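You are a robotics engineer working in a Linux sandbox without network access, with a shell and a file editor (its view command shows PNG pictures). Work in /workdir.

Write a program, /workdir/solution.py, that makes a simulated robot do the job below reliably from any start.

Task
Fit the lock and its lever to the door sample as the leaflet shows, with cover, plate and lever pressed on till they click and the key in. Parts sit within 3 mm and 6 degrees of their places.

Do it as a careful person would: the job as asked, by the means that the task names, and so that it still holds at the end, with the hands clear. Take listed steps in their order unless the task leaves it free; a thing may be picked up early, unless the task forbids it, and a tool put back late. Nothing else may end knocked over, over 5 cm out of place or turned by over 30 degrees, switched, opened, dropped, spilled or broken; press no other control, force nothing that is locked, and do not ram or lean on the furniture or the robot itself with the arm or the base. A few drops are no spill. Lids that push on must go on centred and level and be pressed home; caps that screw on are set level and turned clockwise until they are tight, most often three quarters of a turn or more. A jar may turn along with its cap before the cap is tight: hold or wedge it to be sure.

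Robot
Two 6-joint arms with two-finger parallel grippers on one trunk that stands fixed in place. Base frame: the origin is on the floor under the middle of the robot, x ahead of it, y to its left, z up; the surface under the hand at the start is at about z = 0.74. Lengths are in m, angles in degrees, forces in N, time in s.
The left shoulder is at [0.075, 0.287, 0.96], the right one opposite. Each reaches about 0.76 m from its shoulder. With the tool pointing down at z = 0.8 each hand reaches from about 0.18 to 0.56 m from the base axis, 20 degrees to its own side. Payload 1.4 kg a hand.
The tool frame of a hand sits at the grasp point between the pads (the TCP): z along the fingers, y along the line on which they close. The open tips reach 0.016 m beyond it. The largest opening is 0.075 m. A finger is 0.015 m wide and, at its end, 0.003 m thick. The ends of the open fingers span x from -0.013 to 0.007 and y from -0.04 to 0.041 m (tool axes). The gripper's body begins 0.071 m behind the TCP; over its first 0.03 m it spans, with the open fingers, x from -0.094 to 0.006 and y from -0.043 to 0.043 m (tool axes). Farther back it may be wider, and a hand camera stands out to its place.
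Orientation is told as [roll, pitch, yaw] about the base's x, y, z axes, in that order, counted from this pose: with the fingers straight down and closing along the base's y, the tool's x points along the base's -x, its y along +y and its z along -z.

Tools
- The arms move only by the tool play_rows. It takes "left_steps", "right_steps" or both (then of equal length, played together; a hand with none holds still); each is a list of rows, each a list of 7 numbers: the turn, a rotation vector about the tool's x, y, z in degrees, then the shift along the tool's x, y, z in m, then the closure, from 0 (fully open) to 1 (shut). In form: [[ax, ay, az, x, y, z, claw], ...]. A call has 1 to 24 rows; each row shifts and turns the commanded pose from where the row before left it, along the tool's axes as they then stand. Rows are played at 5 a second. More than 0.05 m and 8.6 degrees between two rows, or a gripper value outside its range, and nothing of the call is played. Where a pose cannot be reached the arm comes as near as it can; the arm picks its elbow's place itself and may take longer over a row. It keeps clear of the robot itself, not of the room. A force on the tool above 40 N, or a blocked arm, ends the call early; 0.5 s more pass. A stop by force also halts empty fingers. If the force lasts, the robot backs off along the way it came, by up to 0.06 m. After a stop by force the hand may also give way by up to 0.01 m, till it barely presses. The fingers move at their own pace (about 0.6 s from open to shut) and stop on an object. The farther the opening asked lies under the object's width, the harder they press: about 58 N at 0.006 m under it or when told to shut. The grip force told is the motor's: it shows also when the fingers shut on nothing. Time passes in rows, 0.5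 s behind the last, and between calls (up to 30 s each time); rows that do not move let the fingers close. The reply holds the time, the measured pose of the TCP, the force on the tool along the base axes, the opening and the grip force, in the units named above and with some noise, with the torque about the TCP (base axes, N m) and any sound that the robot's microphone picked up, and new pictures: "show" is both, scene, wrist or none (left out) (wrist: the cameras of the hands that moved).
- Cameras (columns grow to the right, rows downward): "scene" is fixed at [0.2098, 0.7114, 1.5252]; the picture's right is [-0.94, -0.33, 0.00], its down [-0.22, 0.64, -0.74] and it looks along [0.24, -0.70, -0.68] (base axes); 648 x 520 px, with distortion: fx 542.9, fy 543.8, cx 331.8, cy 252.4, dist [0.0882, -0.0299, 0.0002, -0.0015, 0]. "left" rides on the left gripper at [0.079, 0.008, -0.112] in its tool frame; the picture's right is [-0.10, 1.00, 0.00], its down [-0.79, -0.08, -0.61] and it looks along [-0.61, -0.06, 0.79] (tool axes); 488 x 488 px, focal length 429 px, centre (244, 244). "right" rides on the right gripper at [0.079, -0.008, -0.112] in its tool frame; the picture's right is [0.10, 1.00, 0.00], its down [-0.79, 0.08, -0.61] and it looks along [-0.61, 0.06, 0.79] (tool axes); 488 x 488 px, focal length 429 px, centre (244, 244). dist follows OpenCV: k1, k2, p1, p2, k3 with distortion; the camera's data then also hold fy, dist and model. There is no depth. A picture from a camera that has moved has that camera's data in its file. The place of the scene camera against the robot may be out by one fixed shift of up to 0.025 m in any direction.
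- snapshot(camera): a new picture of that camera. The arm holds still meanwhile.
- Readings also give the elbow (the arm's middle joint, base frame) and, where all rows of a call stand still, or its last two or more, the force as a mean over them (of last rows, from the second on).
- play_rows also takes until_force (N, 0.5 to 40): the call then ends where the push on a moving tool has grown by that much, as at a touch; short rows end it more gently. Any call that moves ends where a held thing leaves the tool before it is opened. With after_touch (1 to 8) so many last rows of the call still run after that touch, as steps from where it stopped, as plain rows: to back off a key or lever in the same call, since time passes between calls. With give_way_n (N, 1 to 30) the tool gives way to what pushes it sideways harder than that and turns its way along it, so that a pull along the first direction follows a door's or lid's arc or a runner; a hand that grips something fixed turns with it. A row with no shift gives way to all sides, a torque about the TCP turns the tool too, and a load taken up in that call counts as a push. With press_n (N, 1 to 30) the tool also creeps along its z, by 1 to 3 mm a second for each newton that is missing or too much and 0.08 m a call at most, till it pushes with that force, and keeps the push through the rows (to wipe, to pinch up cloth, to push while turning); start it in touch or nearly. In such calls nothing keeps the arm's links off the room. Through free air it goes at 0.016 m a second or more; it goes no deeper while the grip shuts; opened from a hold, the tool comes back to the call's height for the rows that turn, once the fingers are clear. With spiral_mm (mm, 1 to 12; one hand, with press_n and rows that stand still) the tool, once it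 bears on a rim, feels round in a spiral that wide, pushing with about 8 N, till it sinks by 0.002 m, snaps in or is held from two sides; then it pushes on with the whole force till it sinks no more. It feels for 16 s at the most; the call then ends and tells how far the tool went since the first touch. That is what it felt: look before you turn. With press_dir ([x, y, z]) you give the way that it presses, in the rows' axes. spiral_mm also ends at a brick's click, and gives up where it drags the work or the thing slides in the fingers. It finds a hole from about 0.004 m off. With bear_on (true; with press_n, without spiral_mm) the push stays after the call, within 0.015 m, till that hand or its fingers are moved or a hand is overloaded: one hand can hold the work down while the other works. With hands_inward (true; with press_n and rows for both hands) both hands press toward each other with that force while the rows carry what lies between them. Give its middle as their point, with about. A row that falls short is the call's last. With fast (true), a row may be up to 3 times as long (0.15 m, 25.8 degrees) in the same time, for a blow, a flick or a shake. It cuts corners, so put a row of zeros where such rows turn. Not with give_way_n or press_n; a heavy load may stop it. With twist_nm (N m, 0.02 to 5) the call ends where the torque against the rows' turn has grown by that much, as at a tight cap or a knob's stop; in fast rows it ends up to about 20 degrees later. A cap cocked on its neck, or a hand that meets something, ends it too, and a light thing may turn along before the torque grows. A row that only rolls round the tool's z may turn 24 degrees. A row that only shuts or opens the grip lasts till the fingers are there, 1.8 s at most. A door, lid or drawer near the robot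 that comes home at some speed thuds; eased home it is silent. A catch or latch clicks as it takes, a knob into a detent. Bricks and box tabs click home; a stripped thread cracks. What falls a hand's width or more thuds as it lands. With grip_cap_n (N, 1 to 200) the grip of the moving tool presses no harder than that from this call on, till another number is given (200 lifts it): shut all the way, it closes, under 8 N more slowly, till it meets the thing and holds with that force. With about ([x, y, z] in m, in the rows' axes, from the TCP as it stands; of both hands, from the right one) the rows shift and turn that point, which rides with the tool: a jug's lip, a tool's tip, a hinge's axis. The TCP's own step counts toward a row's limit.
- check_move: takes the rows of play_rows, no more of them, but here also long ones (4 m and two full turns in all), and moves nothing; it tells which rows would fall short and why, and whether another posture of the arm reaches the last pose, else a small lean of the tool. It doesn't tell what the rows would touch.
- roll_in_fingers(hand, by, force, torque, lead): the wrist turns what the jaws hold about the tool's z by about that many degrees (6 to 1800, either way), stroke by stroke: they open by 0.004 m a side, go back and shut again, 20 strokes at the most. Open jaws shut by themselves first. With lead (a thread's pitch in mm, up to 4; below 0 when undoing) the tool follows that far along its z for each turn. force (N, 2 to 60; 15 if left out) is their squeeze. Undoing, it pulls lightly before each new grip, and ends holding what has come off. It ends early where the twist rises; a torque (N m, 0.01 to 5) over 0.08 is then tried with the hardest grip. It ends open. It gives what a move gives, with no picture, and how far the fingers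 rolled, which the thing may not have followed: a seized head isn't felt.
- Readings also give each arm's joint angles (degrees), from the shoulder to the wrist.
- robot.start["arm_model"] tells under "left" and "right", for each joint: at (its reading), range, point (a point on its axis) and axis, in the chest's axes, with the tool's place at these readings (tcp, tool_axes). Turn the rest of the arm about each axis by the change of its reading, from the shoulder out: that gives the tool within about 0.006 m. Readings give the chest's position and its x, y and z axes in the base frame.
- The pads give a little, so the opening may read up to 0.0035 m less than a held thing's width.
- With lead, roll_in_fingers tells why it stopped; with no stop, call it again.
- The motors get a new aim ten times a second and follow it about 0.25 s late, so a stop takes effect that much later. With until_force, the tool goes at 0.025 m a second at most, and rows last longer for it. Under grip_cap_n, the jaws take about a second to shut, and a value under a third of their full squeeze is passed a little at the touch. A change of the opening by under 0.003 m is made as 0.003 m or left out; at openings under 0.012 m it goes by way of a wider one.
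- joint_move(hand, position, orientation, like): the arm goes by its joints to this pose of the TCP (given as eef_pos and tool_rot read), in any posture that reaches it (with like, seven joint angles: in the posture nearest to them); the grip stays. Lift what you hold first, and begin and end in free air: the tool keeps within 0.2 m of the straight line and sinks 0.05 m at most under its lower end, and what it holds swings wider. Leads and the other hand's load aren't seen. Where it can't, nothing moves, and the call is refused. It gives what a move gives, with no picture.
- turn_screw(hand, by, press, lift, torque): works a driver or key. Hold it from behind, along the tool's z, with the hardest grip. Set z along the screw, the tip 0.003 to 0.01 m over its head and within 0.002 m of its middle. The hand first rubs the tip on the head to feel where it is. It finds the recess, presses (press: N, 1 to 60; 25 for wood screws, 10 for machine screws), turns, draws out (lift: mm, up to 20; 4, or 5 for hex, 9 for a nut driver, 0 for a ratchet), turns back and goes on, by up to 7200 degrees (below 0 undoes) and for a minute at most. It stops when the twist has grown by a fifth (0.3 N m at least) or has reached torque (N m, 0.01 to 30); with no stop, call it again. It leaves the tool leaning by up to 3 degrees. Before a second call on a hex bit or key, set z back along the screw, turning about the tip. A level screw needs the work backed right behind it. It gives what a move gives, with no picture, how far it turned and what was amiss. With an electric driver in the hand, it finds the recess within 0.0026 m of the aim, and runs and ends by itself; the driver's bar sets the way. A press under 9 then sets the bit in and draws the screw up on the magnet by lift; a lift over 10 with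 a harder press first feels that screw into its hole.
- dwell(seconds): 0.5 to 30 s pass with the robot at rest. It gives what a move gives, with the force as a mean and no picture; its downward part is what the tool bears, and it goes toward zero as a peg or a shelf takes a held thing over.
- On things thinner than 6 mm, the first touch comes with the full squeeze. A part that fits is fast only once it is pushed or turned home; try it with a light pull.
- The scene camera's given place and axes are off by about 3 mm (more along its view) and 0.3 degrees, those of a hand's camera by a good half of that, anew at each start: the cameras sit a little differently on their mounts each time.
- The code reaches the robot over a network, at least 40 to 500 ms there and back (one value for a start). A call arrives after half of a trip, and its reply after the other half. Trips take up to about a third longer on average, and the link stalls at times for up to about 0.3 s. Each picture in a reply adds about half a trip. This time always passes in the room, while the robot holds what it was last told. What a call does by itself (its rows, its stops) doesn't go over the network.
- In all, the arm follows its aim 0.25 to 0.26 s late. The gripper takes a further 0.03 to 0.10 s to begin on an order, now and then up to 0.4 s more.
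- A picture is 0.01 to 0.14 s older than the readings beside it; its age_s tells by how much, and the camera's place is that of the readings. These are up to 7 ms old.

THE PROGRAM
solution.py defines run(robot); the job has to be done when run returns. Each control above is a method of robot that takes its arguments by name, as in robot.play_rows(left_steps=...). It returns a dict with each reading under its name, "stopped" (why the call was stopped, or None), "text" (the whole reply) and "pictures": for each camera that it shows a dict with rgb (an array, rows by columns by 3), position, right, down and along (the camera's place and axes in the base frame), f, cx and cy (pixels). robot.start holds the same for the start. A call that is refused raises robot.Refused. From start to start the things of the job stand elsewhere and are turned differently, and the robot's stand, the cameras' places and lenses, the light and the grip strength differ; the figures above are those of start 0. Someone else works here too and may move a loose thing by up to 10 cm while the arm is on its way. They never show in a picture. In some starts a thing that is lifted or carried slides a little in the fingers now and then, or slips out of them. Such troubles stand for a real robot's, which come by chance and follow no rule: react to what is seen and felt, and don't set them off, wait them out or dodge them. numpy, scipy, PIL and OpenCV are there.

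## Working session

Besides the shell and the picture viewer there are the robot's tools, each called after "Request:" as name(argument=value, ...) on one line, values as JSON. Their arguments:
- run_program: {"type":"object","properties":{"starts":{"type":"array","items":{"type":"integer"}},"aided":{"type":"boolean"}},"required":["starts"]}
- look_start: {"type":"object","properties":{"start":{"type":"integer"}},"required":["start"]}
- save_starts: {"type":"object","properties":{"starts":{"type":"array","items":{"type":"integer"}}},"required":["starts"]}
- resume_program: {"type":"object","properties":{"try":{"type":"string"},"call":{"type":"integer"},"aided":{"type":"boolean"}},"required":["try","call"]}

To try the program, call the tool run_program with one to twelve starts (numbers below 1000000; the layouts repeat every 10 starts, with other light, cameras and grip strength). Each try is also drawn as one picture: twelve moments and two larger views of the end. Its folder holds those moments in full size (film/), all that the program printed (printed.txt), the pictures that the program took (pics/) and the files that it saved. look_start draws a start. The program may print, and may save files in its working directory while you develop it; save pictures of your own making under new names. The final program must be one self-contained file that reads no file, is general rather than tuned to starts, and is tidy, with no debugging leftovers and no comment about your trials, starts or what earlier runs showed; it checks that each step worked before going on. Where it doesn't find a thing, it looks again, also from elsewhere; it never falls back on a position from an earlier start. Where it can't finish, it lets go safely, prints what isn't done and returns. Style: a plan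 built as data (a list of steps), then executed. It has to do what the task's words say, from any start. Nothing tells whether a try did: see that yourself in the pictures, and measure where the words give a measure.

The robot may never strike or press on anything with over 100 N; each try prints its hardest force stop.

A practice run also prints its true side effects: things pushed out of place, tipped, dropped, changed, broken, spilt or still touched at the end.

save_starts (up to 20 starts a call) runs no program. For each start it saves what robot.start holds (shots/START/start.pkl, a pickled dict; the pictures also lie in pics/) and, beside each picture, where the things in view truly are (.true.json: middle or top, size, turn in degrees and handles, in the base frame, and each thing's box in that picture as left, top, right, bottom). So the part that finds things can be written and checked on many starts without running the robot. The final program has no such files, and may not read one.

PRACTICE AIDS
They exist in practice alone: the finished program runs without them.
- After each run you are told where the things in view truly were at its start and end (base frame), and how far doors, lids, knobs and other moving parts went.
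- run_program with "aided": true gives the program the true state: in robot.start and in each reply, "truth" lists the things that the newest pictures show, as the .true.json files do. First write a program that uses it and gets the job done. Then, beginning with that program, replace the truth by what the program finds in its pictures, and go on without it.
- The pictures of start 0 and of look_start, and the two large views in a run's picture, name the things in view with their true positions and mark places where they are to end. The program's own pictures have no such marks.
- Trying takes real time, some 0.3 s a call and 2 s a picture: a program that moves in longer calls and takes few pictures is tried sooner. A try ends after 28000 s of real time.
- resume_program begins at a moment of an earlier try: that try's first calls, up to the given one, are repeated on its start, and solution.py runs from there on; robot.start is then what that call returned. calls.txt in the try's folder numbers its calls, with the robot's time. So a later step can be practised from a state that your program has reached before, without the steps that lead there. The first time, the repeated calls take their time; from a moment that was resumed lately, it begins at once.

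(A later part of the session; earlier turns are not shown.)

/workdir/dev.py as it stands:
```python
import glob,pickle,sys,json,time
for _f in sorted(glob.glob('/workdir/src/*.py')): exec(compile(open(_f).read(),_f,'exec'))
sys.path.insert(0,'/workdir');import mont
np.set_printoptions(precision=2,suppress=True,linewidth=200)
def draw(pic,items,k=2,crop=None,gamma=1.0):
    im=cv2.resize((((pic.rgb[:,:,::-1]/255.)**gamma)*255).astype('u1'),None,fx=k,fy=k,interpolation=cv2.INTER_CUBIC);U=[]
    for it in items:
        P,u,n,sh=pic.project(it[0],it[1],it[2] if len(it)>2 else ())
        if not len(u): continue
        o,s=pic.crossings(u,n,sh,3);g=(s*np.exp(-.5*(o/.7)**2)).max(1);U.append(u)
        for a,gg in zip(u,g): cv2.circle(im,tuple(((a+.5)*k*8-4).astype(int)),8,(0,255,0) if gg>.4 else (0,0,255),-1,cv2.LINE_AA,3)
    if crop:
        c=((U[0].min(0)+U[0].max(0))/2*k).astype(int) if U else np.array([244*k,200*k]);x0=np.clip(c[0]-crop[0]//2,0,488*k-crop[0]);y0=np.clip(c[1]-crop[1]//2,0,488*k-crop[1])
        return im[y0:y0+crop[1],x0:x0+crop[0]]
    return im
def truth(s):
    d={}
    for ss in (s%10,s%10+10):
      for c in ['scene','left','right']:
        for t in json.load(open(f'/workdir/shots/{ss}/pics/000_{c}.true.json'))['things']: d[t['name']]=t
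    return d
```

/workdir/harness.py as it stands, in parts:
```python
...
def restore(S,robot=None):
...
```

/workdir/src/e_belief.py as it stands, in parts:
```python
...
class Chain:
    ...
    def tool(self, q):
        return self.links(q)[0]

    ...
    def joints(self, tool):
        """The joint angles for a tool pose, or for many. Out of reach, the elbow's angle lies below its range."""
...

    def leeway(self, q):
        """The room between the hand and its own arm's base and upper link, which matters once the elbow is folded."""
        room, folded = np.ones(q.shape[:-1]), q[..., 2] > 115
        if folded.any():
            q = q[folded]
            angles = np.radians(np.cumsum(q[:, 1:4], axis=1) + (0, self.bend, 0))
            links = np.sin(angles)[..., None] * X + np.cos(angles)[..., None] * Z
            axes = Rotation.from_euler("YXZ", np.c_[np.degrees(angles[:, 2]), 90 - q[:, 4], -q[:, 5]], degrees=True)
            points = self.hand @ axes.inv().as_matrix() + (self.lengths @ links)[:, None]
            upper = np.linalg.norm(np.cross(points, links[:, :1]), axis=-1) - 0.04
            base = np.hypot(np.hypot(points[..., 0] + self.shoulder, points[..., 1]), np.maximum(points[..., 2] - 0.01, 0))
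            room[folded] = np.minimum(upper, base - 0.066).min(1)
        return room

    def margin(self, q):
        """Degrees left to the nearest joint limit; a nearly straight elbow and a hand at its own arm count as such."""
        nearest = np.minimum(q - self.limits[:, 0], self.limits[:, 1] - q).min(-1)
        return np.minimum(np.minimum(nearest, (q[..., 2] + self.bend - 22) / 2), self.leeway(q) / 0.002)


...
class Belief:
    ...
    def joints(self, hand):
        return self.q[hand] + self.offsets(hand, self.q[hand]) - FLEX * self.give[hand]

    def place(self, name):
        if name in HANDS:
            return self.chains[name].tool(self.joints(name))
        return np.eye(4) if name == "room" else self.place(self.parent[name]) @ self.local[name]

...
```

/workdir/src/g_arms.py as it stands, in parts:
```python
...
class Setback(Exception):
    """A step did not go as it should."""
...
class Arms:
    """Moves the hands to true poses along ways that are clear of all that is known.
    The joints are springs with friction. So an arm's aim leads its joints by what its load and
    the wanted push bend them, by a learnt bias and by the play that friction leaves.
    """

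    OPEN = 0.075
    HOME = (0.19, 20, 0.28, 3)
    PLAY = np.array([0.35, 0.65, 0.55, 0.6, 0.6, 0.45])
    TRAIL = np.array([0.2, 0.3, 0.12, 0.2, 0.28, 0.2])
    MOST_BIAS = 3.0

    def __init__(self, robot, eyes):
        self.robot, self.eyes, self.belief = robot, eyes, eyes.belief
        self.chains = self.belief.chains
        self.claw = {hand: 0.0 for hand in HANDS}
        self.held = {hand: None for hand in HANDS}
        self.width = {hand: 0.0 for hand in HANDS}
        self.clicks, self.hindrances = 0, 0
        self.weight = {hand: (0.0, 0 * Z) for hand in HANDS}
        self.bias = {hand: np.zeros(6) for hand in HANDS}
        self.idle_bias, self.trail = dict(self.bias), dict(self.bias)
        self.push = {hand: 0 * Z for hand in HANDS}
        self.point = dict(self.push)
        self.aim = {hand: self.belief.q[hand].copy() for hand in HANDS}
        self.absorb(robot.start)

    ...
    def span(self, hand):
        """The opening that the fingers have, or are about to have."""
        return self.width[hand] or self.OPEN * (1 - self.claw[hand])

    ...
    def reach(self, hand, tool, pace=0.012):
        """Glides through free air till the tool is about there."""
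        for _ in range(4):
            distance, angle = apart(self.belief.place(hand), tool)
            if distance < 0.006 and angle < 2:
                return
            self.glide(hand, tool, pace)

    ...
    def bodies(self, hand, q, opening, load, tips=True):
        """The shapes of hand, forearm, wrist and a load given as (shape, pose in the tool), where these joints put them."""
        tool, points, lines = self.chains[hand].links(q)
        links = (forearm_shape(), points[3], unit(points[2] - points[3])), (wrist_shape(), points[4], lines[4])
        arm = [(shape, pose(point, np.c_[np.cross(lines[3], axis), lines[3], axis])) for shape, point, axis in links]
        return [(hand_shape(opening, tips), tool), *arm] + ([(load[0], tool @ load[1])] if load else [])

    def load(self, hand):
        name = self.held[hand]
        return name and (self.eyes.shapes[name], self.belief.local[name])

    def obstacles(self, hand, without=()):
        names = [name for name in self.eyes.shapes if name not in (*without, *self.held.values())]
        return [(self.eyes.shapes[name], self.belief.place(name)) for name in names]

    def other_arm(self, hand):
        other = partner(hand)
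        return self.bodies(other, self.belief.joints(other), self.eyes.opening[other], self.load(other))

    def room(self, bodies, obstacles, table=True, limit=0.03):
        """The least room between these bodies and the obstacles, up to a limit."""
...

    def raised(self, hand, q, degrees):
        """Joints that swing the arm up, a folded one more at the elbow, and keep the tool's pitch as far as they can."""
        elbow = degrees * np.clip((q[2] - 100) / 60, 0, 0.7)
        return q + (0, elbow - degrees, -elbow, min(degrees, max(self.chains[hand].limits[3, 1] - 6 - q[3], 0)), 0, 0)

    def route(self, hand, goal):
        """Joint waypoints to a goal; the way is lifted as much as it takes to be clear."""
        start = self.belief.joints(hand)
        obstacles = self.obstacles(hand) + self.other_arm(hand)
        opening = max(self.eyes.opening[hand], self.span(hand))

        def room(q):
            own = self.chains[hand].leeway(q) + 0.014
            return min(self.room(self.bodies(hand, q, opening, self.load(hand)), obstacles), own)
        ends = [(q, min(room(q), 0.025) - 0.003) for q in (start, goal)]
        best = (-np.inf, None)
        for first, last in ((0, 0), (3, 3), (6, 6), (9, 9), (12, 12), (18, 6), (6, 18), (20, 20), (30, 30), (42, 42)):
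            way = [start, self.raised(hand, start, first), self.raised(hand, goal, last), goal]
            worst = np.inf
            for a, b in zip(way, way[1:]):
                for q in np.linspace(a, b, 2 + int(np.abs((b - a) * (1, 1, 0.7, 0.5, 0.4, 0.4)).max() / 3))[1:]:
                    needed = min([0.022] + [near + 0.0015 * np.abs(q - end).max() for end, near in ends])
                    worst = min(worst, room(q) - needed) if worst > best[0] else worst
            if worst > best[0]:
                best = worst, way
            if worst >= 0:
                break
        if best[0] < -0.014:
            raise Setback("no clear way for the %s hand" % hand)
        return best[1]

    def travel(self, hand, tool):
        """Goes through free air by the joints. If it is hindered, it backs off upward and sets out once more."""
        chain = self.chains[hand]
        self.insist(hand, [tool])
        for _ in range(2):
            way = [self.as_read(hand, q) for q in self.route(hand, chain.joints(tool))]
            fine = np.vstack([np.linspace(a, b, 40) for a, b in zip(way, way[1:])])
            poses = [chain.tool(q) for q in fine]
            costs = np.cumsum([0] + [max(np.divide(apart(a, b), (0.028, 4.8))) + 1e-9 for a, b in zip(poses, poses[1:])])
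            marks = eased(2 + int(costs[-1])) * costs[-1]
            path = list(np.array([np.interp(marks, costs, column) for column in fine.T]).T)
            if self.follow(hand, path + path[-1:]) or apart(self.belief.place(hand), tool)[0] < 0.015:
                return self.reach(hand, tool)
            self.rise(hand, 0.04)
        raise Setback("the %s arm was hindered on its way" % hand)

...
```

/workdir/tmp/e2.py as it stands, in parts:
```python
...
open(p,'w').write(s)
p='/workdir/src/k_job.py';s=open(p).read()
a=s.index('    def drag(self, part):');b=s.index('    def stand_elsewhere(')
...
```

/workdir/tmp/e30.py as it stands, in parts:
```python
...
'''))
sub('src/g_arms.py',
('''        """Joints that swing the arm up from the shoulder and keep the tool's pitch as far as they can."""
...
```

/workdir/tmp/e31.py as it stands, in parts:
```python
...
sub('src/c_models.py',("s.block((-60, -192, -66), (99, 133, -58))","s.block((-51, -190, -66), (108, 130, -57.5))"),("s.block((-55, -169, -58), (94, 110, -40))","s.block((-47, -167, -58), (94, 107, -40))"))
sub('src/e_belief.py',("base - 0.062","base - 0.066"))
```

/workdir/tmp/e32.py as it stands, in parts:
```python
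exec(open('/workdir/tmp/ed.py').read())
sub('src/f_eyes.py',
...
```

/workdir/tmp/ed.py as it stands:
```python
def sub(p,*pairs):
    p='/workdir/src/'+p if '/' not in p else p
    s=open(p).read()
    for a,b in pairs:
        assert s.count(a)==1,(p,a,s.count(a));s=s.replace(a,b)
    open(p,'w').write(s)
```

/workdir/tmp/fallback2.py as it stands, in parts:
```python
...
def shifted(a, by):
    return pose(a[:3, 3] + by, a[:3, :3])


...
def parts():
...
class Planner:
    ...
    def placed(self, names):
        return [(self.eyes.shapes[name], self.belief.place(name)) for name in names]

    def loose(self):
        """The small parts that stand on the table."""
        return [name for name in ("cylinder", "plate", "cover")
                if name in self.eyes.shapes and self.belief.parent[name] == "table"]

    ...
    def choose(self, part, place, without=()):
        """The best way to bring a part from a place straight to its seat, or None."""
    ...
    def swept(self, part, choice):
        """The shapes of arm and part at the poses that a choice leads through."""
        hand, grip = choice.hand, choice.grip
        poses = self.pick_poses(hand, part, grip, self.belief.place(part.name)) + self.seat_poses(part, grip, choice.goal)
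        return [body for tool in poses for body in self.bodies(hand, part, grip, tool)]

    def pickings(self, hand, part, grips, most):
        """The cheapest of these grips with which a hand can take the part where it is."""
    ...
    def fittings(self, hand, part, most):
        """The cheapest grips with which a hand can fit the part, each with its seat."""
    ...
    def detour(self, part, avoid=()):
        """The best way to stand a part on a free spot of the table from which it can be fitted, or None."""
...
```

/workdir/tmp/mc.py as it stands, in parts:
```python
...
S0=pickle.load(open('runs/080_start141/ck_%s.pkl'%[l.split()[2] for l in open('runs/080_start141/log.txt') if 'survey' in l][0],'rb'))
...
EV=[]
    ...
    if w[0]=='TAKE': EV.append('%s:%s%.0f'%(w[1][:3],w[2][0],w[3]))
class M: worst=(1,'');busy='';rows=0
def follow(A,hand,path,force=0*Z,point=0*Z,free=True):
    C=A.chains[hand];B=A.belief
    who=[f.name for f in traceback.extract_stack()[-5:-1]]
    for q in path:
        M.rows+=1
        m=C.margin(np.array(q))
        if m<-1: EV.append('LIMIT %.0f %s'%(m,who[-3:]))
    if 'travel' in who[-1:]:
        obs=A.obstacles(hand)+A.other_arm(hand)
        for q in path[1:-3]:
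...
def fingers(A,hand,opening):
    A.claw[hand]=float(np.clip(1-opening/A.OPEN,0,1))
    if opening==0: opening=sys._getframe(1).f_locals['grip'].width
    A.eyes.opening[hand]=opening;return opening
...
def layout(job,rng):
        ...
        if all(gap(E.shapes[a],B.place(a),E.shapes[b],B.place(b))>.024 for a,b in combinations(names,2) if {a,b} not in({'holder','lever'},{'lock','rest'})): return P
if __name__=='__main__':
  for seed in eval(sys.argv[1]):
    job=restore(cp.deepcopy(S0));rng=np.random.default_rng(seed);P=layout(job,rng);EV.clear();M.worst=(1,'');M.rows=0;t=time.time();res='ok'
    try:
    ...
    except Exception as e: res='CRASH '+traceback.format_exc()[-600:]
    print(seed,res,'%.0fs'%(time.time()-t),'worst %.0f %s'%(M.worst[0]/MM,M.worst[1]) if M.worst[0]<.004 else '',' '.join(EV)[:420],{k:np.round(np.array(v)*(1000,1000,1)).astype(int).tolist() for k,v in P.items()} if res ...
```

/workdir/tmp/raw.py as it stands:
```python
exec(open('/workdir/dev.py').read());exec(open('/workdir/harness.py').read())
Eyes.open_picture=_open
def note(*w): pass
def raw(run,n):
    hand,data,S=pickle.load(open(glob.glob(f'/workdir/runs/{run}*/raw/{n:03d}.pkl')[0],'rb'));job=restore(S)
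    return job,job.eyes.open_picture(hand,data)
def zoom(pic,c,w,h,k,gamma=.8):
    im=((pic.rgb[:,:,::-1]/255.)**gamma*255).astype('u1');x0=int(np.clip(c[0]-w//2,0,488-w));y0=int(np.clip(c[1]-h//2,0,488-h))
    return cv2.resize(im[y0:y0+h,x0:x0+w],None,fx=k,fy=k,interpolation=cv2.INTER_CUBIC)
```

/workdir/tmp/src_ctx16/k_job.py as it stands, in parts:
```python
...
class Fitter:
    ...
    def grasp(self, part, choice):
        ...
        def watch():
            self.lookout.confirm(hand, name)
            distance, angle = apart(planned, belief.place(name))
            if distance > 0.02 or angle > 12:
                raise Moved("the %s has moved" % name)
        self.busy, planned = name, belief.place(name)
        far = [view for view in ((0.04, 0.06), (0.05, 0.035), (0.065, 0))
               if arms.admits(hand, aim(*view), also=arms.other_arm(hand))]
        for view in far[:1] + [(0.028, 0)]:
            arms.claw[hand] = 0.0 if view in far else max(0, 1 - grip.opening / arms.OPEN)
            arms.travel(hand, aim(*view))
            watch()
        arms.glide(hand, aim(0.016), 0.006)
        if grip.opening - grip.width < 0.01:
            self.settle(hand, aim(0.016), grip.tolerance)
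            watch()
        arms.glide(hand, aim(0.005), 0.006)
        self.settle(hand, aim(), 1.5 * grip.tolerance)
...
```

```bash
cd /workdir; export OMP_NUM_THREADS=1 OPENBLAS_NUM_THREADS=1; (timeout 560 python tmp/mc.py "range(3,120,2)" > tmp/mc1.txt 2>&1 & timeout 560 python tmp/mc.py "range(4,120,2)" > tmp/mc2.txt 2>&1; wait); cat tmp/mc1.txt tmp/mc2.txt | wc -l; cat tmp/mc1.txt tmp/mc2.txt | grep -E "FAIL|CRASH|TROUBLE|LIMIT|worst|INSIST|RAKE" | cut -c1-520
```

```text
72
3 ok 12s worst -8 ('cylinder', 'park') loc:l23 cyl:r19 spi:r14 ros:r13 cov:l15 pla:l18 lev:r15 key:r13 
13 FAIL lock: no clear way for the left hand 14s  loc:l28 TROUBLE no clear way for the left hand loc:l28 TROUBLE no clear way for the left hand loc:l28 TROUBLE no clear way for the left hand loc:l28 TROUBLE no clear way for the left hand loc:l28 TROUBLE no clear way for the left hand loc:l28 TROUBLE no clear way for the left hand loc:l28 TROUBLE no clear way for the left hand {'door': [546, 26, 0], 'lock': [452, 319, 24], 'holder': [506, -418, 17], 'cylinder': [315, -347, 240], 'cover': [413, 154, 0], 'plate': [347
15 FAIL lock: no clear way for the left hand 16s  cyl:r43 loc:l30 TROUBLE no clear way for the left hand loc:l30 TROUBLE no clear way for the left hand loc:l30 TROUBLE no clear way for the left hand loc:l30 TROUBLE no clear way for the left hand loc:l30 TROUBLE no clear way for the left hand loc:l30 TROUBLE no clear way for the left hand loc:l30 TROUBLE no clear way for the left hand {'door': [549, -20, 0], 'lock': [556, 259, -6], 'holder': [607, -417, -11], 'cylinder': [441, -1, 90], 'cover': [356, 194, 0], 'plate
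19 FAIL lock: no clear way for the left hand 9s  loc:l39 TROUBLE no clear way for the left hand loc:l39 TROUBLE no clear way for the left hand loc:l39 TROUBLE no clear way for the left hand loc:l39 TROUBLE no clear way for the left hand loc:l39 TROUBLE no clear way for the left hand loc:l39 TROUBLE no clear way for the left hand loc:l39 TROUBLE no clear way for the left hand {'door': [563, -46, 0], 'lock': [469, 258, -14], 'holder': [417, -342, 5], 'cylinder': [265, -487, 252], 'cover': [536, 444, 0], 'plate': [305
27 FAIL lock: no clear way for the left hand 13s  loc:l44 TROUBLE no clear way for the left hand loc:l44 TROUBLE no clear way for the left hand loc:l44 TROUBLE no clear way for the left hand loc:l44 TROUBLE no clear way for the left hand loc:l44 TROUBLE no clear way for the left hand loc:l44 TROUBLE no clear way for the left hand loc:l44 TROUBLE no clear way for the left hand {'door': [521, -32, 0], 'lock': [517, 314, -28], 'holder': [572, -412, -25], 'cylinder': [447, -361, 201], 'cover': [292, 447, 0], 'plate': [
29 FAIL lock: no clear way for the left hand 10s  loc:l38 TROUBLE no clear way for the left hand loc:l38 TROUBLE no clear way for the left hand loc:l38 TROUBLE no clear way for the left hand loc:l38 TROUBLE no clear way for the left hand loc:l38 TROUBLE no clear way for the left hand loc:l38 TROUBLE no clear way for the left hand loc:l38 TROUBLE no clear way for the left hand {'door': [557, -5, 0], 'lock': [518, 283, -8], 'holder': [400, -419, -18], 'cylinder': [308, -248, 149], 'cover': [444, 13, 0], 'plate': [363
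31 FAIL lock: no clear way for the left hand 9s  loc:l35 TROUBLE no clear way for the left hand loc:l35 TROUBLE no clear way for the left hand loc:l35 TROUBLE no clear way for the left hand loc:l35 TROUBLE no clear way for the left hand loc:l35 TROUBLE no clear way for the left hand loc:l35 TROUBLE no clear way for the left hand loc:l35 TROUBLE no clear way for the left hand {'door': [580, -6, 0], 'lock': [498, 284, -8], 'holder': [560, -389, 10], 'cylinder': [418, -482, 4], 'cover': [358, 403, 0], 'plate': [390, 2
39 FAIL lock: no clear way for the left hand 12s  loc:l29 TROUBLE no clear way for the left hand loc:l29 TROUBLE no clear way for the left hand loc:l29 TROUBLE no clear way for the left hand loc:l29 TROUBLE no clear way for the left hand loc:l29 TROUBLE no clear way for the left hand loc:l29 TROUBLE no clear way for the left hand loc:l29 TROUBLE no clear way for the left hand {'door': [526, -46, 0], 'lock': [457, 214, 10], 'holder': [498, -397, 12], 'cylinder': [311, -295, 238], 'cover': [313, 183, 0], 'plate': [36
57 FAIL lock: no clear way for the left hand 9s  loc:l38 TROUBLE no clear way for the left hand loc:l38 TROUBLE no clear way for the left hand loc:l38 TROUBLE no clear way for the left hand loc:l38 TROUBLE no clear way for the left hand loc:l38 TROUBLE no clear way for the left hand loc:l38 TROUBLE no clear way for the left hand loc:l38 TROUBLE no clear way for the left hand {'door': [557, -42, 0], 'lock': [469, 234, 4], 'holder': [435, -423, -19], 'cylinder': [364, -270, 118], 'cover': [292, 8, 0], 'plate': [303, 
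63 FAIL lock: no clear way for the left hand 15s  loc:l32 TROUBLE no clear way for the left hand loc:l32 TROUBLE no clear way for the left hand loc:l32 TROUBLE no clear way for the left hand loc:l32 TROUBLE no clear way for the left hand loc:l32 TROUBLE no clear way for the left hand loc:l32 TROUBLE no clear way for the left hand loc:l32 TROUBLE no clear way for the left hand {'door': [563, -28, 0], 'lock': [558, 328, -2], 'holder': [500, -379, -27], 'cylinder': [370, -211, 261], 'cover': [379, 390, 0], 'plate': [3
71 ok 11s  loc:l18 cyl:r21 spi:r14 ros:r13 cov:r13 pla:r16 TROUBLE no clear way for the right hand pla:r13 lev:r14 key:r12 
73 FAIL lock: no clear way for the left hand 10s  loc:l31 TROUBLE no clear way for the left hand loc:l31 TROUBLE no clear way for the left hand loc:l31 TROUBLE no clear way for the left hand loc:l31 TROUBLE no clear way for the left hand loc:l31 TROUBLE no clear way for the left hand loc:l31 TROUBLE no clear way for the left hand loc:l31 TROUBLE no clear way for the left hand {'door': [577, 5, 0], 'lock': [483, 307, -20], 'holder': [422, -345, -25], 'cylinder': [392, -116, 67], 'cover': [400, 23, 0], 'plate': [283,
4 FAIL lock: no clear way for the left hand 11s  loc:l23 TROUBLE no clear way for the left hand loc:l23 TROUBLE no clear way for the left hand loc:l23 TROUBLE no clear way for the left hand loc:l23 TROUBLE no clear way for the left hand loc:l23 TROUBLE no clear way for the left hand loc:l23 TROUBLE no clear way for the left hand loc:l23 TROUBLE no clear way for the left hand {'door': [578, -76, 0], 'lock': [524, 242, 11], 'holder': [539, -449, -24], 'cylinder': [349, -340, 276], 'cover': [505, 410, 0], 'plate': [36
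6 FAIL lock: no clear way for the left hand 11s  cyl:r41 loc:l39 TROUBLE no clear way for the left hand loc:l39 TROUBLE no clear way for the left hand loc:l39 TROUBLE no clear way for the left hand loc:l39 TROUBLE no clear way for the left hand loc:l39 TROUBLE no clear way for the left hand loc:l39 TROUBLE no clear way for the left hand loc:l39 TROUBLE no clear way for the left hand {'door': [571, -75, 0], 'lock': [486, 306, -4], 'holder': [513, -429, -19], 'cylinder': [461, -110, 194], 'cover': [321, 376, 0], 'pla
18 FAIL plate: no clear way for the right hand 10s worst 2 ('lock', 'grasp') loc:l18 cyl:r17 spi:r14 ros:r13 cov:l16 pla:r27 TROUBLE no clear way for the right hand TROUBLE no clear way for the right hand TROUBLE no clear way for the right hand TROUBLE no clear way for the right hand TROUBLE no clear way for the right hand TROUBLE no clear way for the right hand TROUBLE no clear way for the right hand {'door': [562, -62, 0], 'lock': [658, 205, -22], 'holder': [352, -387, 19], 'cylinder': [314, -204, 316], 'cover': 
20 FAIL lock: no clear way for the left hand 8s  loc:l32 TROUBLE no clear way for the left hand loc:l32 TROUBLE no clear way for the left hand loc:l32 TROUBLE no clear way for the left hand loc:l32 TROUBLE no clear way for the left hand loc:l32 TROUBLE no clear way for the left hand loc:l32 TROUBLE no clear way for the left hand loc:l32 TROUBLE no clear way for the left hand {'door': [561, -3, 0], 'lock': [461, 327, -13], 'holder': [466, -398, -28], 'cylinder': [351, -343, 207], 'cover': [310, 412, 0], 'plate': [32
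24 FAIL lock: no clear way for the left hand 12s  loc:l36 TROUBLE no clear way for the left hand loc:l36 TROUBLE no clear way for the left hand loc:l36 TROUBLE no clear way for the left hand loc:l36 TROUBLE no clear way for the left hand loc:l36 TROUBLE no clear way for the left hand loc:l36 TROUBLE no clear way for the left hand loc:l36 TROUBLE no clear way for the left hand {'door': [579, -14, 0], 'lock': [508, 311, -11], 'holder': [539, -418, -17], 'cylinder': [308, -77, 69], 'cover': [367, 11, 0], 'plate': [457
30 FAIL lock: no clear way for the left hand 11s  loc:l27 TROUBLE no clear way for the left hand loc:l27 TROUBLE no clear way for the left hand loc:l27 TROUBLE no clear way for the left hand loc:l27 TROUBLE no clear way for the left hand loc:l27 TROUBLE no clear way for the left hand loc:l27 TROUBLE no clear way for the left hand loc:l27 TROUBLE no clear way for the left hand {'door': [531, 25, 0], 'lock': [497, 321, 18], 'holder': [583, -384, -5], 'cylinder': [438, -426, 157], 'cover': [325, 252, 0], 'plate': [333
38 ok 14s worst -1 ('lock', 'grasp') loc:l32 cyl:r14 spi:r14 ros:r13 cov:l14 pla:l15 lev:r15 key:r13 
50 FAIL lock: no clear way for the left hand 13s  loc:l49 TROUBLE no clear way for the left hand loc:l49 TROUBLE no clear way for the left hand loc:l49 TROUBLE no clear way for the left hand loc:l49 TROUBLE no clear way for the left hand loc:l49 TROUBLE no clear way for the left hand loc:l49 TROUBLE no clear way for the left hand loc:l49 TROUBLE no clear way for the left hand {'door': [543, -28, 0], 'lock': [521, 299, -4], 'holder': [585, -418, -5], 'cylinder': [427, -179, 180], 'cover': [364, 371, 0], 'plate': [39
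56 FAIL lock: no clear way for the left hand 18s  cyl:r45 loc:l23 TROUBLE no clear way for the left hand loc:l23 TROUBLE no clear way for the left hand loc:l23 TROUBLE no clear way for the left hand loc:l23 TROUBLE no clear way for the left hand loc:l23 TROUBLE no clear way for the left hand loc:l23 TROUBLE no clear way for the left hand loc:l23 TROUBLE no clear way for the left hand {'door': [556, -66, 0], 'lock': [565, 326, -20], 'holder': [392, -304, -8], 'cylinder': [381, -72, 141], 'cover': [348, 67, 0], 'plat
60 FAIL lock: the lock could not be fitted from where it lay 38s  loc:l8 TROUBLE the lock could not be fitted from where it lay loc:l6 TROUBLE the lock could not be fitted from where it lay loc:l6 TROUBLE the lock could not be fitted from where it lay loc:l6 TROUBLE the lock could not be fitted from where it lay loc:l6 TROUBLE the lock could not be fitted from where it lay loc:l6 TROUBLE the lock could not be fitted from where it lay loc:l6 TROUBLE the lock could not be fitted from {'door': [573, -77, 0], 'lock': [
68 ok 18s worst 0 ('lock', 'grasp') loc:l18 cyl:r52 cyl:r17 spi:l16 ros:r15 cov:r14 pla:l37 pla:r14 lev:r16 key:r18 
```

```bash
cd /workdir; cat > tmp/mcd.py <<'EOF'
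import sys
exec(open('/workdir/tmp/mc.py').read().split("if __name__")[0])
_route=Arms.route
def route(A,hand,goal):
    try: return _route(A,hand,goal)
    except Setback:
        st=A.belief.joints(hand);who=[f.name for f in traceback.extract_stack()[-5:-1]]
        print(' FAIL in',who,'held',A.held[hand],'\n  start',np.round(st),A.belief.place(hand)[:3,3],'\n  goal ',np.round(goal),A.chains[hand].tool(goal)[:3,3])
        names=[n for n in A.eyes.shapes if n not in A.held.values()]+['o_hand','o_fore','o_wrist'];obs=A.obstacles(hand)+A.other_arm(hand)
        def worst(q):
            bs=A.bodies(hand,q,max(A.eyes.opening[hand],A.span(hand)),A.load(hand))
            return min([(round(gap(*b,*o)/MM),bn,n) for b,bn in zip(bs,('hand','fore','wrist','load')) for o,n in zip(obs,names)]+[(round(float(A.chains[hand].leeway(q))/MM)+14,'own','')]+[(round(A.room([b],[])/MM),bn,'table') for b,bn in zip(bs,('hand','fore','wrist','load'))])
        for f,l in ((0,0),(9,9),(20,20),(42,42)):
            way=[st,A.raised(hand,st,f),A.raised(hand,goal,l),goal]
            print('  ',f,l,[min(worst(q) for q in np.linspace(a,b,12)) for a,b in zip(way,way[1:])],worst(st),worst(goal))
        raise SystemExit
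Arms.route=route
for seed in eval(sys.argv[1]):
    job=restore(cp.deepcopy(S0));P=layout(job,np.random.default_rng(seed));print(seed,{k:np.round(np.array(v)*(1000,1000,1)).astype(int).tolist() for k,v in P.items()})
    try:
        for name in job.parts: job.fit(name)
    except SystemExit: pass
EOF
export OMP_NUM_THREADS=1; python tmp/mcd.py "(4,13,15,19,18,71)"
```

```text
4 {'door': [578, -76, 0], 'lock': [524, 242, 11], 'holder': [539, -449, -24], 'cylinder': [349, -340, 276], 'cover': [505, 410, 0], 'plate': [368, 56, 51]}
 FAIL in ['fetch', 'take', 'grasp', 'travel'] held None 
  start [-19. -10. 106.  85.  88.  -1.] [0.23 0.35 1.02] 
  goal  [ 30.  54. 142. -81. 129. -74.] [0.46 0.23 0.78]
   0 0 [(30, 'fore', 'cover'), (-5, 'hand', 'table'), (-2, 'hand', 'table')] (30, 'fore', 'cover') (-2, 'hand', 'table')
   9 9 [(30, 'fore', 'cover'), (-7, 'hand', 'lock'), (-2, 'hand', 'table')] (30, 'fore', 'cover') (-2, 'hand', 'table')
   20 20 [(30, 'fore', 'cover'), (-6, 'hand', 'lock'), (-7, 'hand', 'lock')] (30, 'fore', 'cover') (-2, 'hand', 'table')
   42 42 [(30, 'fore', 'cover'), (30, 'fore', 'cover'), (-7, 'hand', 'lock')] (30, 'fore', 'cover') (-2, 'hand', 'table')
13 {'door': [546, 26, 0], 'lock': [452, 319, 24], 'holder': [506, -418, 17], 'cylinder': [315, -347, 240], 'cover': [413, 154, 0], 'plate': [347, -104, 130]}
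 FAIL in ['fetch', 'take', 'grasp', 'travel'] held None 
  start [-18. -13. 105.  84.  93.  -0.] [0.23 0.36 1.03] 
  goal  [ 31.  49. 152. -76. 144. -62.] [0.39 0.29 0.78]
   0 0 [(30, 'fore', 'cover'), (-6, 'hand', 'lock'), (0, 'hand', 'table')] (30, 'fore', 'cover') (0, 'hand', 'table')
   9 9 [(30, 'fore', 'cover'), (-7, 'hand', 'lock'), (0, 'hand', 'cover')] (30, 'fore', 'cover') (0, 'hand', 'table')
   20 20 [(30, 'fore', 'cover'), (-3, 'hand', 'lock'), (-3, 'hand', 'lock')] (30, 'fore', 'cover') (0, 'hand', 'table')
   42 42 [(30, 'fore', 'cover'), (15, 'hand', 'door'), (-7, 'hand', 'lock')] (30, 'fore', 'cover') (0, 'hand', 'table')
15 {'door': [549, -20, 0], 'lock': [556, 259, -6], 'holder': [607, -417, -11], 'cylinder': [441, -1, 90], 'cover': [356, 194, 0], 'plate': [397, 81, 189]}
 FAIL in ['fetch', 'take', 'grasp', 'travel'] held None 
  start [-20. -11. 105.  83.  92.   0.] [0.23 0.37 1.02] 
  goal  [ 15.  51. 146. -85. 102. -87.] [0.49 0.26 0.78]
   0 0 [(30, 'fore', 'cover'), (-7, 'hand', 'table'), (0, 'hand', 'table')] (30, 'fore', 'cover') (0, 'hand', 'table')
   9 9 [(30, 'fore', 'cover'), (-4, 'hand', 'lock'), (0, 'hand', 'table')] (30, 'fore', 'cover') (0, 'hand', 'table')
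   20 20 [(30, 'fore', 'cover'), (-7, 'hand', 'lock'), (-7, 'hand', 'lock')] (30, 'fore', 'cover') (0, 'hand', 'table')
   42 42 [(30, 'fore', 'cover'), (30, 'fore', 'cover'), (-7, 'hand', 'lock')] (30, 'fore', 'cover') (0, 'hand', 'table')
19 {'door': [563, -46, 0], 'lock': [469, 258, -14], 'holder': [417, -342, 5], 'cylinder': [265, -487, 252], 'cover': [536, 444, 0], 'plate': [305, 137, 165]}
 FAIL in ['fetch', 'take', 'grasp', 'travel'] held None 
  start [-19.  -9. 105.  83.  92.  -3.] [0.24 0.37 1.02] 
  goal  [-27.  52. 150. -81.  41.  70.] [0.41 0.3  0.78]
   0 0 [(30, 'fore', 'cover'), (-6, 'hand', 'table'), (-3, 'hand', 'table')] (30, 'fore', 'cover') (-3, 'hand', 'table')
   9 9 [(30, 'fore', 'cover'), (-1, 'hand', 'lock'), (-3, 'hand', 'table')] (30, 'fore', 'cover') (-3, 'hand', 'table')
   20 20 [(30, 'fore', 'cover'), (-7, 'hand', 'lock'), (-7, 'hand', 'lock')] (30, 'fore', 'cover') (-3, 'hand', 'table')
   42 42 [(30, 'fore', 'cover'), (30, 'fore', 'cover'), (-7, 'hand', 'lock')] (30, 'fore', 'cover') (-3, 'hand', 'table')
18 {'door': [562, -62, 0], 'lock': [658, 205, -22], 'holder': [352, -387, 19], 'cylinder': [314, -204, 316], 'cover': [535, 312, 0], 'plate': [322, 191, 273]}
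 FAIL in ['fit', 'put_in', 'fit_from_above', 'travel'] held plate 
  start [-72.  62.  66.  30.  45. -60.] [0.31 0.19 0.77] 
  goal  [-10.  62.  42.  69. 127.  78.] [ 0.56 -0.15  0.85]
   0 0 [(12, 'hand', 'platform'), (-19, 'load', 'door'), (16, 'load', 'cylinder')] (12, 'hand', 'platform') (16, 'load', 'cylinder')
   9 9 [(-19, 'hand', 'platform'), (-19, 'hand', 'platform'), (16, 'load', 'cylinder')] (12, 'hand', 'platform') (16, 'load', 'cylinder')
   20 20 [(-21, 'hand', 'platform'), (30, 'fore', 'cover'), (16, 'load', 'cylinder')] (12, 'hand', 'platform') (16, 'load', 'cylinder')
   42 42 [(-21, 'hand', 'platform'), (30, 'fore', 'cover'), (16, 'load', 'cylinder')] (12, 'hand', 'platform') (16, 'load', 'cylinder')
71 {'door': [569, -66, 0], 'lock': [600, 286, 16], 'holder': [408, -358, 9], 'cylinder': [673, -517, 11], 'cover': [346, -64, 0], 'plate': [304, 289, 329]}
 FAIL in ['fit', 'put_in', 'fit_from_above', 'travel'] held plate 
  start [-72.  64.  65.   5.  69. -19.] [0.3  0.28 0.78] 
  goal  [-10.  48.  68.  44. 123.  60.] [ 0.57 -0.15  0.86]
   0 0 [(20, 'load', 'table'), (-12, 'load', 'door'), (16, 'load', 'cylinder')] (20, 'load', 'table') (16, 'load', 'cylinder')
   9 9 [(-3, 'hand', 'platform'), (-3, 'hand', 'platform'), (16, 'load', 'cylinder')] (20, 'load', 'table') (16, 'load', 'cylinder')
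   20 20 [(-4, 'hand', 'platform'), (30, 'fore', 'cover'), (16, 'load', 'cylinder')] (20, 'load', 'table') (16, 'load', 'cylinder')
   42 42 [(-4, 'hand', 'platform'), (30, 'fore', 'cover'), (16, 'load', 'cylinder')] (20, 'load', 'table') (16, 'load', 'cylinder')
```

```bash
cd /workdir && python - <<'EOF'
s=open('src/g_arms.py').read()
a=s.index("    def raised(self, hand, q, degrees):");b=s.index("    def travel(self, hand, tool):")
s=s[:a]+'''    def raised(self, hand, q, degrees):
        """Joints that swing the arm up from the shoulder and keep the tool's pitch as far as they can."""
        return q + (0, -degrees, 0, min(degrees, max(self.chains[hand].limits[3, 1] - 6 - q[3], 0)), 0, 0)

    def lifted(self, hand, q, height):
        """Joints that lift the wrist straight up, or swing it up where it would get out of reach."""
        chain = self.chains[hand]
        above = np.clip(chain.joints(shifted(chain.tool(q), height * Z)), chain.limits[:, 0] + 6, chain.limits[:, 1] - 6)
        return above if chain.margin(above) > 3 else self.raised(hand, q, 130 * height)

    def route(self, hand, goal):
        """Joint waypoints to a goal. The way is lifted as much as it takes to be clear, and bent if that is not enough."""
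        chain, start = self.chains[hand], self.belief.joints(hand)
        obstacles = self.obstacles(hand) + self.other_arm(hand)
        opening = max(self.eyes.opening[hand], self.span(hand))

        def room(q):
            own = min(chain.leeway(q) + 0.014, chain.outreach(q) - 0.08)
            return min(self.room(self.bodies(hand, q, opening, self.load(hand)), obstacles), own)

        def better(best, *stations):
            way, spare = [start, *stations, goal], np.inf
            for a, b in zip(way, way[1:]):
                for q in np.linspace(a, b, 2 + int(np.abs((b - a) * (1, 1, 0.7, 0.5, 0.4, 0.4)).max() / 3))[1:]:
                    needed = min([0.022] + [near + 0.0015 * np.abs(q - end).max() for end, near in ends])
                    spare = min(spare, room(q) - needed)
                    if spare <= best[0]:
                        return best
            return spare, way
        ends = [(q, min(room(q), 0.025) - 0.003) for q in (start, goal)]
        best = (-np.inf, None)
        for lift, first, last in [(self.raised, *pair) for pair in self.SWINGS] + [(self.lifted, *pair) for pair in self.LIFTS]:
            if best[0] < 0:
                best = better(best, lift(hand, start, first), lift(hand, goal, last))
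        for _ in range(250):
            jolts = self.random.normal(size=(2, 6)) * self.random.choice([0, 3, 10], (2, 1))
            stations = best[1][1:3] + jolts * (0.7, 1, 1, 1, 0.7, 0.7)
            if best[0] < -0.005 and chain.margin(stations).min() > 3:
                best = better(best, *stations)
        if best[0] < -0.014:
            raise Setback("no clear way for the %s hand" % hand)
        return best[1]

'''+s[b:]
s=s.replace("""    MOST_BIAS = 3.0
""","""    MOST_BIAS = 3.0
    SWINGS = ((0, 0), (3, 3), (6, 6), (9, 9), (12, 12), (18, 6), (6, 18), (20, 20), (30, 30))
    LIFTS = ((0.03, 0.03), (0, 0.08), (0.08, 0), (0.08, 0.08), (0, 0.16), (0.16, 0), (0.16, 0.16))
""").replace("""        self.chains = self.belief.chains
""","""        self.chains, self.random = self.belief.chains, np.random.default_rng(0)
""")
open('src/g_arms.py','w').write(s)
exec(open('/workdir/tmp/ed.py').read())
sub('src/e_belief.py',("""    def leeway(self, q):
""",'''    def outreach(self, q):
        """How far the wrist lies ahead of the swivel's axis."""
        return self.shoulder + self.lengths @ np.sin(np.radians(np.cumsum(q[1:4]) + (0, self.bend, 0)))

    def leeway(self, q):
'''))
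sub('src/k_job.py',("""        for view in far[:1] + [(0.028, 0)]:
""","""        if not far:
            arms.fingers(hand, grip.opening)
        for view in far[:1] + [(0.028, 0)]:
"""))
s=open('tmp/mc.py').read()
s=s.replace("' '.join(EV)[:420]","' '.join(EV)[:200]").replace("class M:","class M:\n    slow=0\n    bent=0\n_r=Arms.route\ndef route(A,hand,goal):\n    t=time.time()\n    try: return _r(A,hand,goal)\n    finally: M.slow=max(M.slow,time.time()-t)\nArms.route=route\nclass M(M):")
s=s.replace("M.rows=0;t=","M.slow=0;M.rows=0;t=").replace("'%.0fs'%(time.time()-t)","'%.0fs/%.1f'%(time.time()-t,M.slow)")
open('tmp/mc.py','w').write(s)
EOF
export OMP_NUM_THREADS=1 OPENBLAS_NUM_THREADS=1; (timeout 560 python tmp/mc.py "(3,13,15,19,27,29,31,39,57,63,71,73)" > tmp/mc1.txt 2>&1 & timeout 560 python tmp/mc.py "(4,6,18,20,24,30,38,50,56,60,68)" > tmp/mc2.txt 2>&1; wait); cat tmp/mc1.txt tmp/mc2.txt | cut -c1-480
```

```text
3 ok 12s/0.3 worst 1 ('cylinder', 'park') loc:l23 cyl:r19 spi:r14 ros:r13 cov:l15 pla:l18 lev:r15 key:r13 
13 ok 14s/0.9  loc:l28 cyl:r26 spi:r14 ros:r14 cov:l14 pla:r15 lev:r15 key:r13 
15 ok 19s/0.8  cyl:r43 loc:l30 cyl:r16 spi:r14 ros:r14 cov:r14 pla:l35 pla:r13 lev:r15 key:r13 
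19 ok 14s/4.0  loc:l39 cyl:r17 spi:r14 ros:r13 cov:l15 pla:r17 lev:r14 key:r12 
27 ok 12s/1.0  loc:l44 cyl:r14 spi:r13 ros:r13 cov:l14 pla:r14 lev:r14 key:r12 
29 ok 13s/2.0  loc:l38 cyl:r26 spi:r15 ros:r14 cov:r14 pla:r19 lev:r15 key:r13 
31 ok 17s/3.2  loc:l35 cyl:r17 spi:r15 ros:r14 cov:l15 pla:l37 pla:r14 lev:r16 key:r14 
39 ok 10s/1.3  loc:l29 cyl:r16 spi:r12 ros:r12 cov:r13 pla:r12 lev:r14 key:r12 
57 ok 9s/0.9  loc:l38 cyl:r21 spi:r13 ros:r13 cov:r13 pla:l19 lev:r14 key:r12 
63 ok 13s/1.0  loc:l32 cyl:r20 spi:r14 ros:r13 cov:l15 pla:r14 lev:r14 key:r13 
71 ok 10s/0.5  loc:l18 cyl:r21 spi:r14 ros:r13 cov:r13 pla:r16 lev:r14 key:r12 
73 ok 13s/0.8  loc:l31 cyl:r17 spi:r15 ros:r14 cov:r14 pla:r18 lev:r16 key:r14 
4 ok 9s/0.9  loc:l23 cyl:r17 spi:r13 ros:r13 cov:l16 pla:r13 lev:r14 key:r12 
6 ok 15s/2.9  cyl:r41 loc:l39 cyl:r17 spi:r13 ros:r13 cov:l16 pla:r26 lev:r14 key:r12 
18 ok 11s/0.7  loc:l18 cyl:r17 spi:r14 ros:r13 cov:l16 pla:r27 lev:r14 key:r13 
20 ok 12s/1.1  loc:l32 cyl:r18 spi:r14 ros:r14 cov:l15 pla:r15 lev:r15 key:r13 
24 ok 12s/1.0  loc:l36 cyl:r17 spi:r14 ros:r14 cov:r14 pla:r15 lev:r15 key:r13 
30 ok 17s/0.9  loc:l27 cyl:r17 spi:r14 ros:r14 cov:l14 pla:l35 pla:r13 lev:r15 key:r13 
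38 ok 16s/1.5  loc:l32 cyl:r14 spi:r14 ros:r13 cov:l14 pla:l15 lev:r15 key:r13 
50 ok 12s/0.8  loc:l49 cyl:r16 spi:r13 ros:r14 cov:l15 pla:r13 lev:r15 key:r13 
56 ok 20s/0.8  cyl:r45 loc:l23 cyl:r16 spi:r13 ros:r13 cov:r13 pla:l34 pla:r13 lev:r14 key:r12 
60 FAIL lock: the lock could not be fitted from where it lay 39s/0.1  loc:l8 TROUBLE the lock could not be fitted from where it lay loc:l6 TROUBLE the lock could not be fitted from where it lay loc:l6 TROUBLE the lock could not be fitted from where it lay loc:l6 TROUBLE {'door': [573, -77, 0], 'lock': [466, 234, 29], 'holder': [386, -324, 24], 'cylinder': [416, -68, 311], 'cover': [451, 66, 0], 'plate': [344, 221, 71]}
68 ok 19s/0.8  loc:l18 cyl:r52 cyl:r17 spi:l16 ros:r15 cov:r14 pla:l37 pla:r14 lev:r16 key:r18 
```

```bash
cd /workdir; cat > tmp/mce.py <<'EOF'
import sys
exec(open('/workdir/tmp/mc.py').read().split("if __name__")[0])
for seed in eval(sys.argv[1]):
    job=restore(cp.deepcopy(S0));P=layout(job,np.random.default_rng(seed));print(seed,{k:np.round(np.array(v)*(1000,1000,1)).astype(int).tolist() for k,v in P.items()})
    PL=job.planner;part=job.parts[sys.argv[2]];B=job.belief;place=B.place(part.name)
    others=[n for n in PL.loose() if n!=part.name];f=lambda c:c and (c.hand,round(c.cost))
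    c,u=PL.choose(part,place),PL.choose(part,place,others);print('choice',f(c),'unhindered',f(u))
    print('pickings',[[f(c) for c in PL.pickings(h,part,part.grips,3)] for h in HANDS],'fittings',[[f(c) for c in PL.fittings(h,part,3)] for h in HANDS])
    if u:
        avoid=PL.swept(part,u);print({k:job.arms.room(avoid,PL.placed([k]),False)/MM for k in others})
        for k in others: print(k,f(PL.detour(job.parts[k],avoid)),[[f(c) for c in PL.pickings(h,job.parts[k],job.parts[k].grips,2)] for h in HANDS])
EOF
export OMP_NUM_THREADS=1; python tmp/mce.py "(60,)" lock
```

```text
60 {'door': [573, -77, 0], 'lock': [466, 234, 29], 'holder': [386, -324, 24], 'cylinder': [416, -68, 311], 'cover': [451, 66, 0], 'plate': [344, 221, 71]}
choice None unhindered ('left', 18)
pickings [[('left', 11), ('left', 13), ('left', 14)], [('right', 12), ('right', 13), ('right', 14)]] fittings [[], []]
{'cylinder': np.float64(-6.547244722269588), 'plate': np.float64(-1.3866711532675295), 'cover': np.float64(22.120395386143862)}
cylinder None [[('left', 10), ('left', 10)], [('right', 5), ('right', 5)]]
plate ('left', 37) [[('left', 6), ('left', 6)], [('right', 9), ('right', 9)]]
cover ('left', 39) [[('left', 6), ('left', 6)], [('right', 8), ('right', 8)]]
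```

```bash
cd /workdir; ls; wc -l src/*.py; cat tmp/sol_dev.py; cat tmp/drops.py | head -60
```

```text
__pycache__
build.py
dev.py
harness.py
head.txt
kin.py
mont.py
pics
plot.py
resume.txt
resume_full.txt
runs
shots
solution.py
src
start0
tmp
    92 src/a_geom.py
   195 src/b_shape.py
   229 src/c_models.py
   230 src/d_vision.py
   226 src/e_belief.py
   143 src/f_eyes.py
   340 src/g_arms.py
   103 src/h_parts.py
   286 src/h_search_fallen.py
   230 src/i_search.py
   298 src/j_plan.py
   566 src/k_job.py
    29 src/z_main.py
  2967 total
exec(open('/workdir/dev.py').read());exec(open('/workdir/harness.py').read());exec(open('/workdir/tmp/drop.py').read())
exec(open('/workdir/tmp/drops.py').read())
def run(robot):
  job,tag=begin(robot);A=job.arms;B=job.belief
  names=list(job.parts);me=int(os.getcwd().split('_start')[-1]);Dev.drop=dict(DROPS.get(me,{})) if tag is None or globals().get('AGAIN') else {}
  Dev.force=set(FORCE.get(me,())) if tag is None or globals().get('AGAIN') else set()
  try:
   if tag is None:
    job.survey("holder","lock","cylinder","plate","cover");checkpoint(job,'survey');tag='survey'
   kind,_,name=tag.partition(' ')
   if kind=='held':
    first=names.index(name)
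    try: job.put_in(job.parts[name],Dev.choice)
    except Setback as e: log('TROUBLE',e);job.recover(e)
   elif kind=='slip': job.busy=name;job.recover(Setback());first=names.index(name)
   elif kind=='found': first=names.index(name)
   else: first=names.index(tag)+1 if tag in names else 0
   for name in names[first:names.index(LAST.get(me,'key'))+1]:
    job.fit(name);checkpoint(job,name)
   for h in HANDS: A.park(h)
   log('DONE')
  except Setback as e: log("SETBACK",e);job.give_up()
  finally: flush_pic()
DROPS={};FORCE={};LAST={146:'lock',141:'cylinder'}
```

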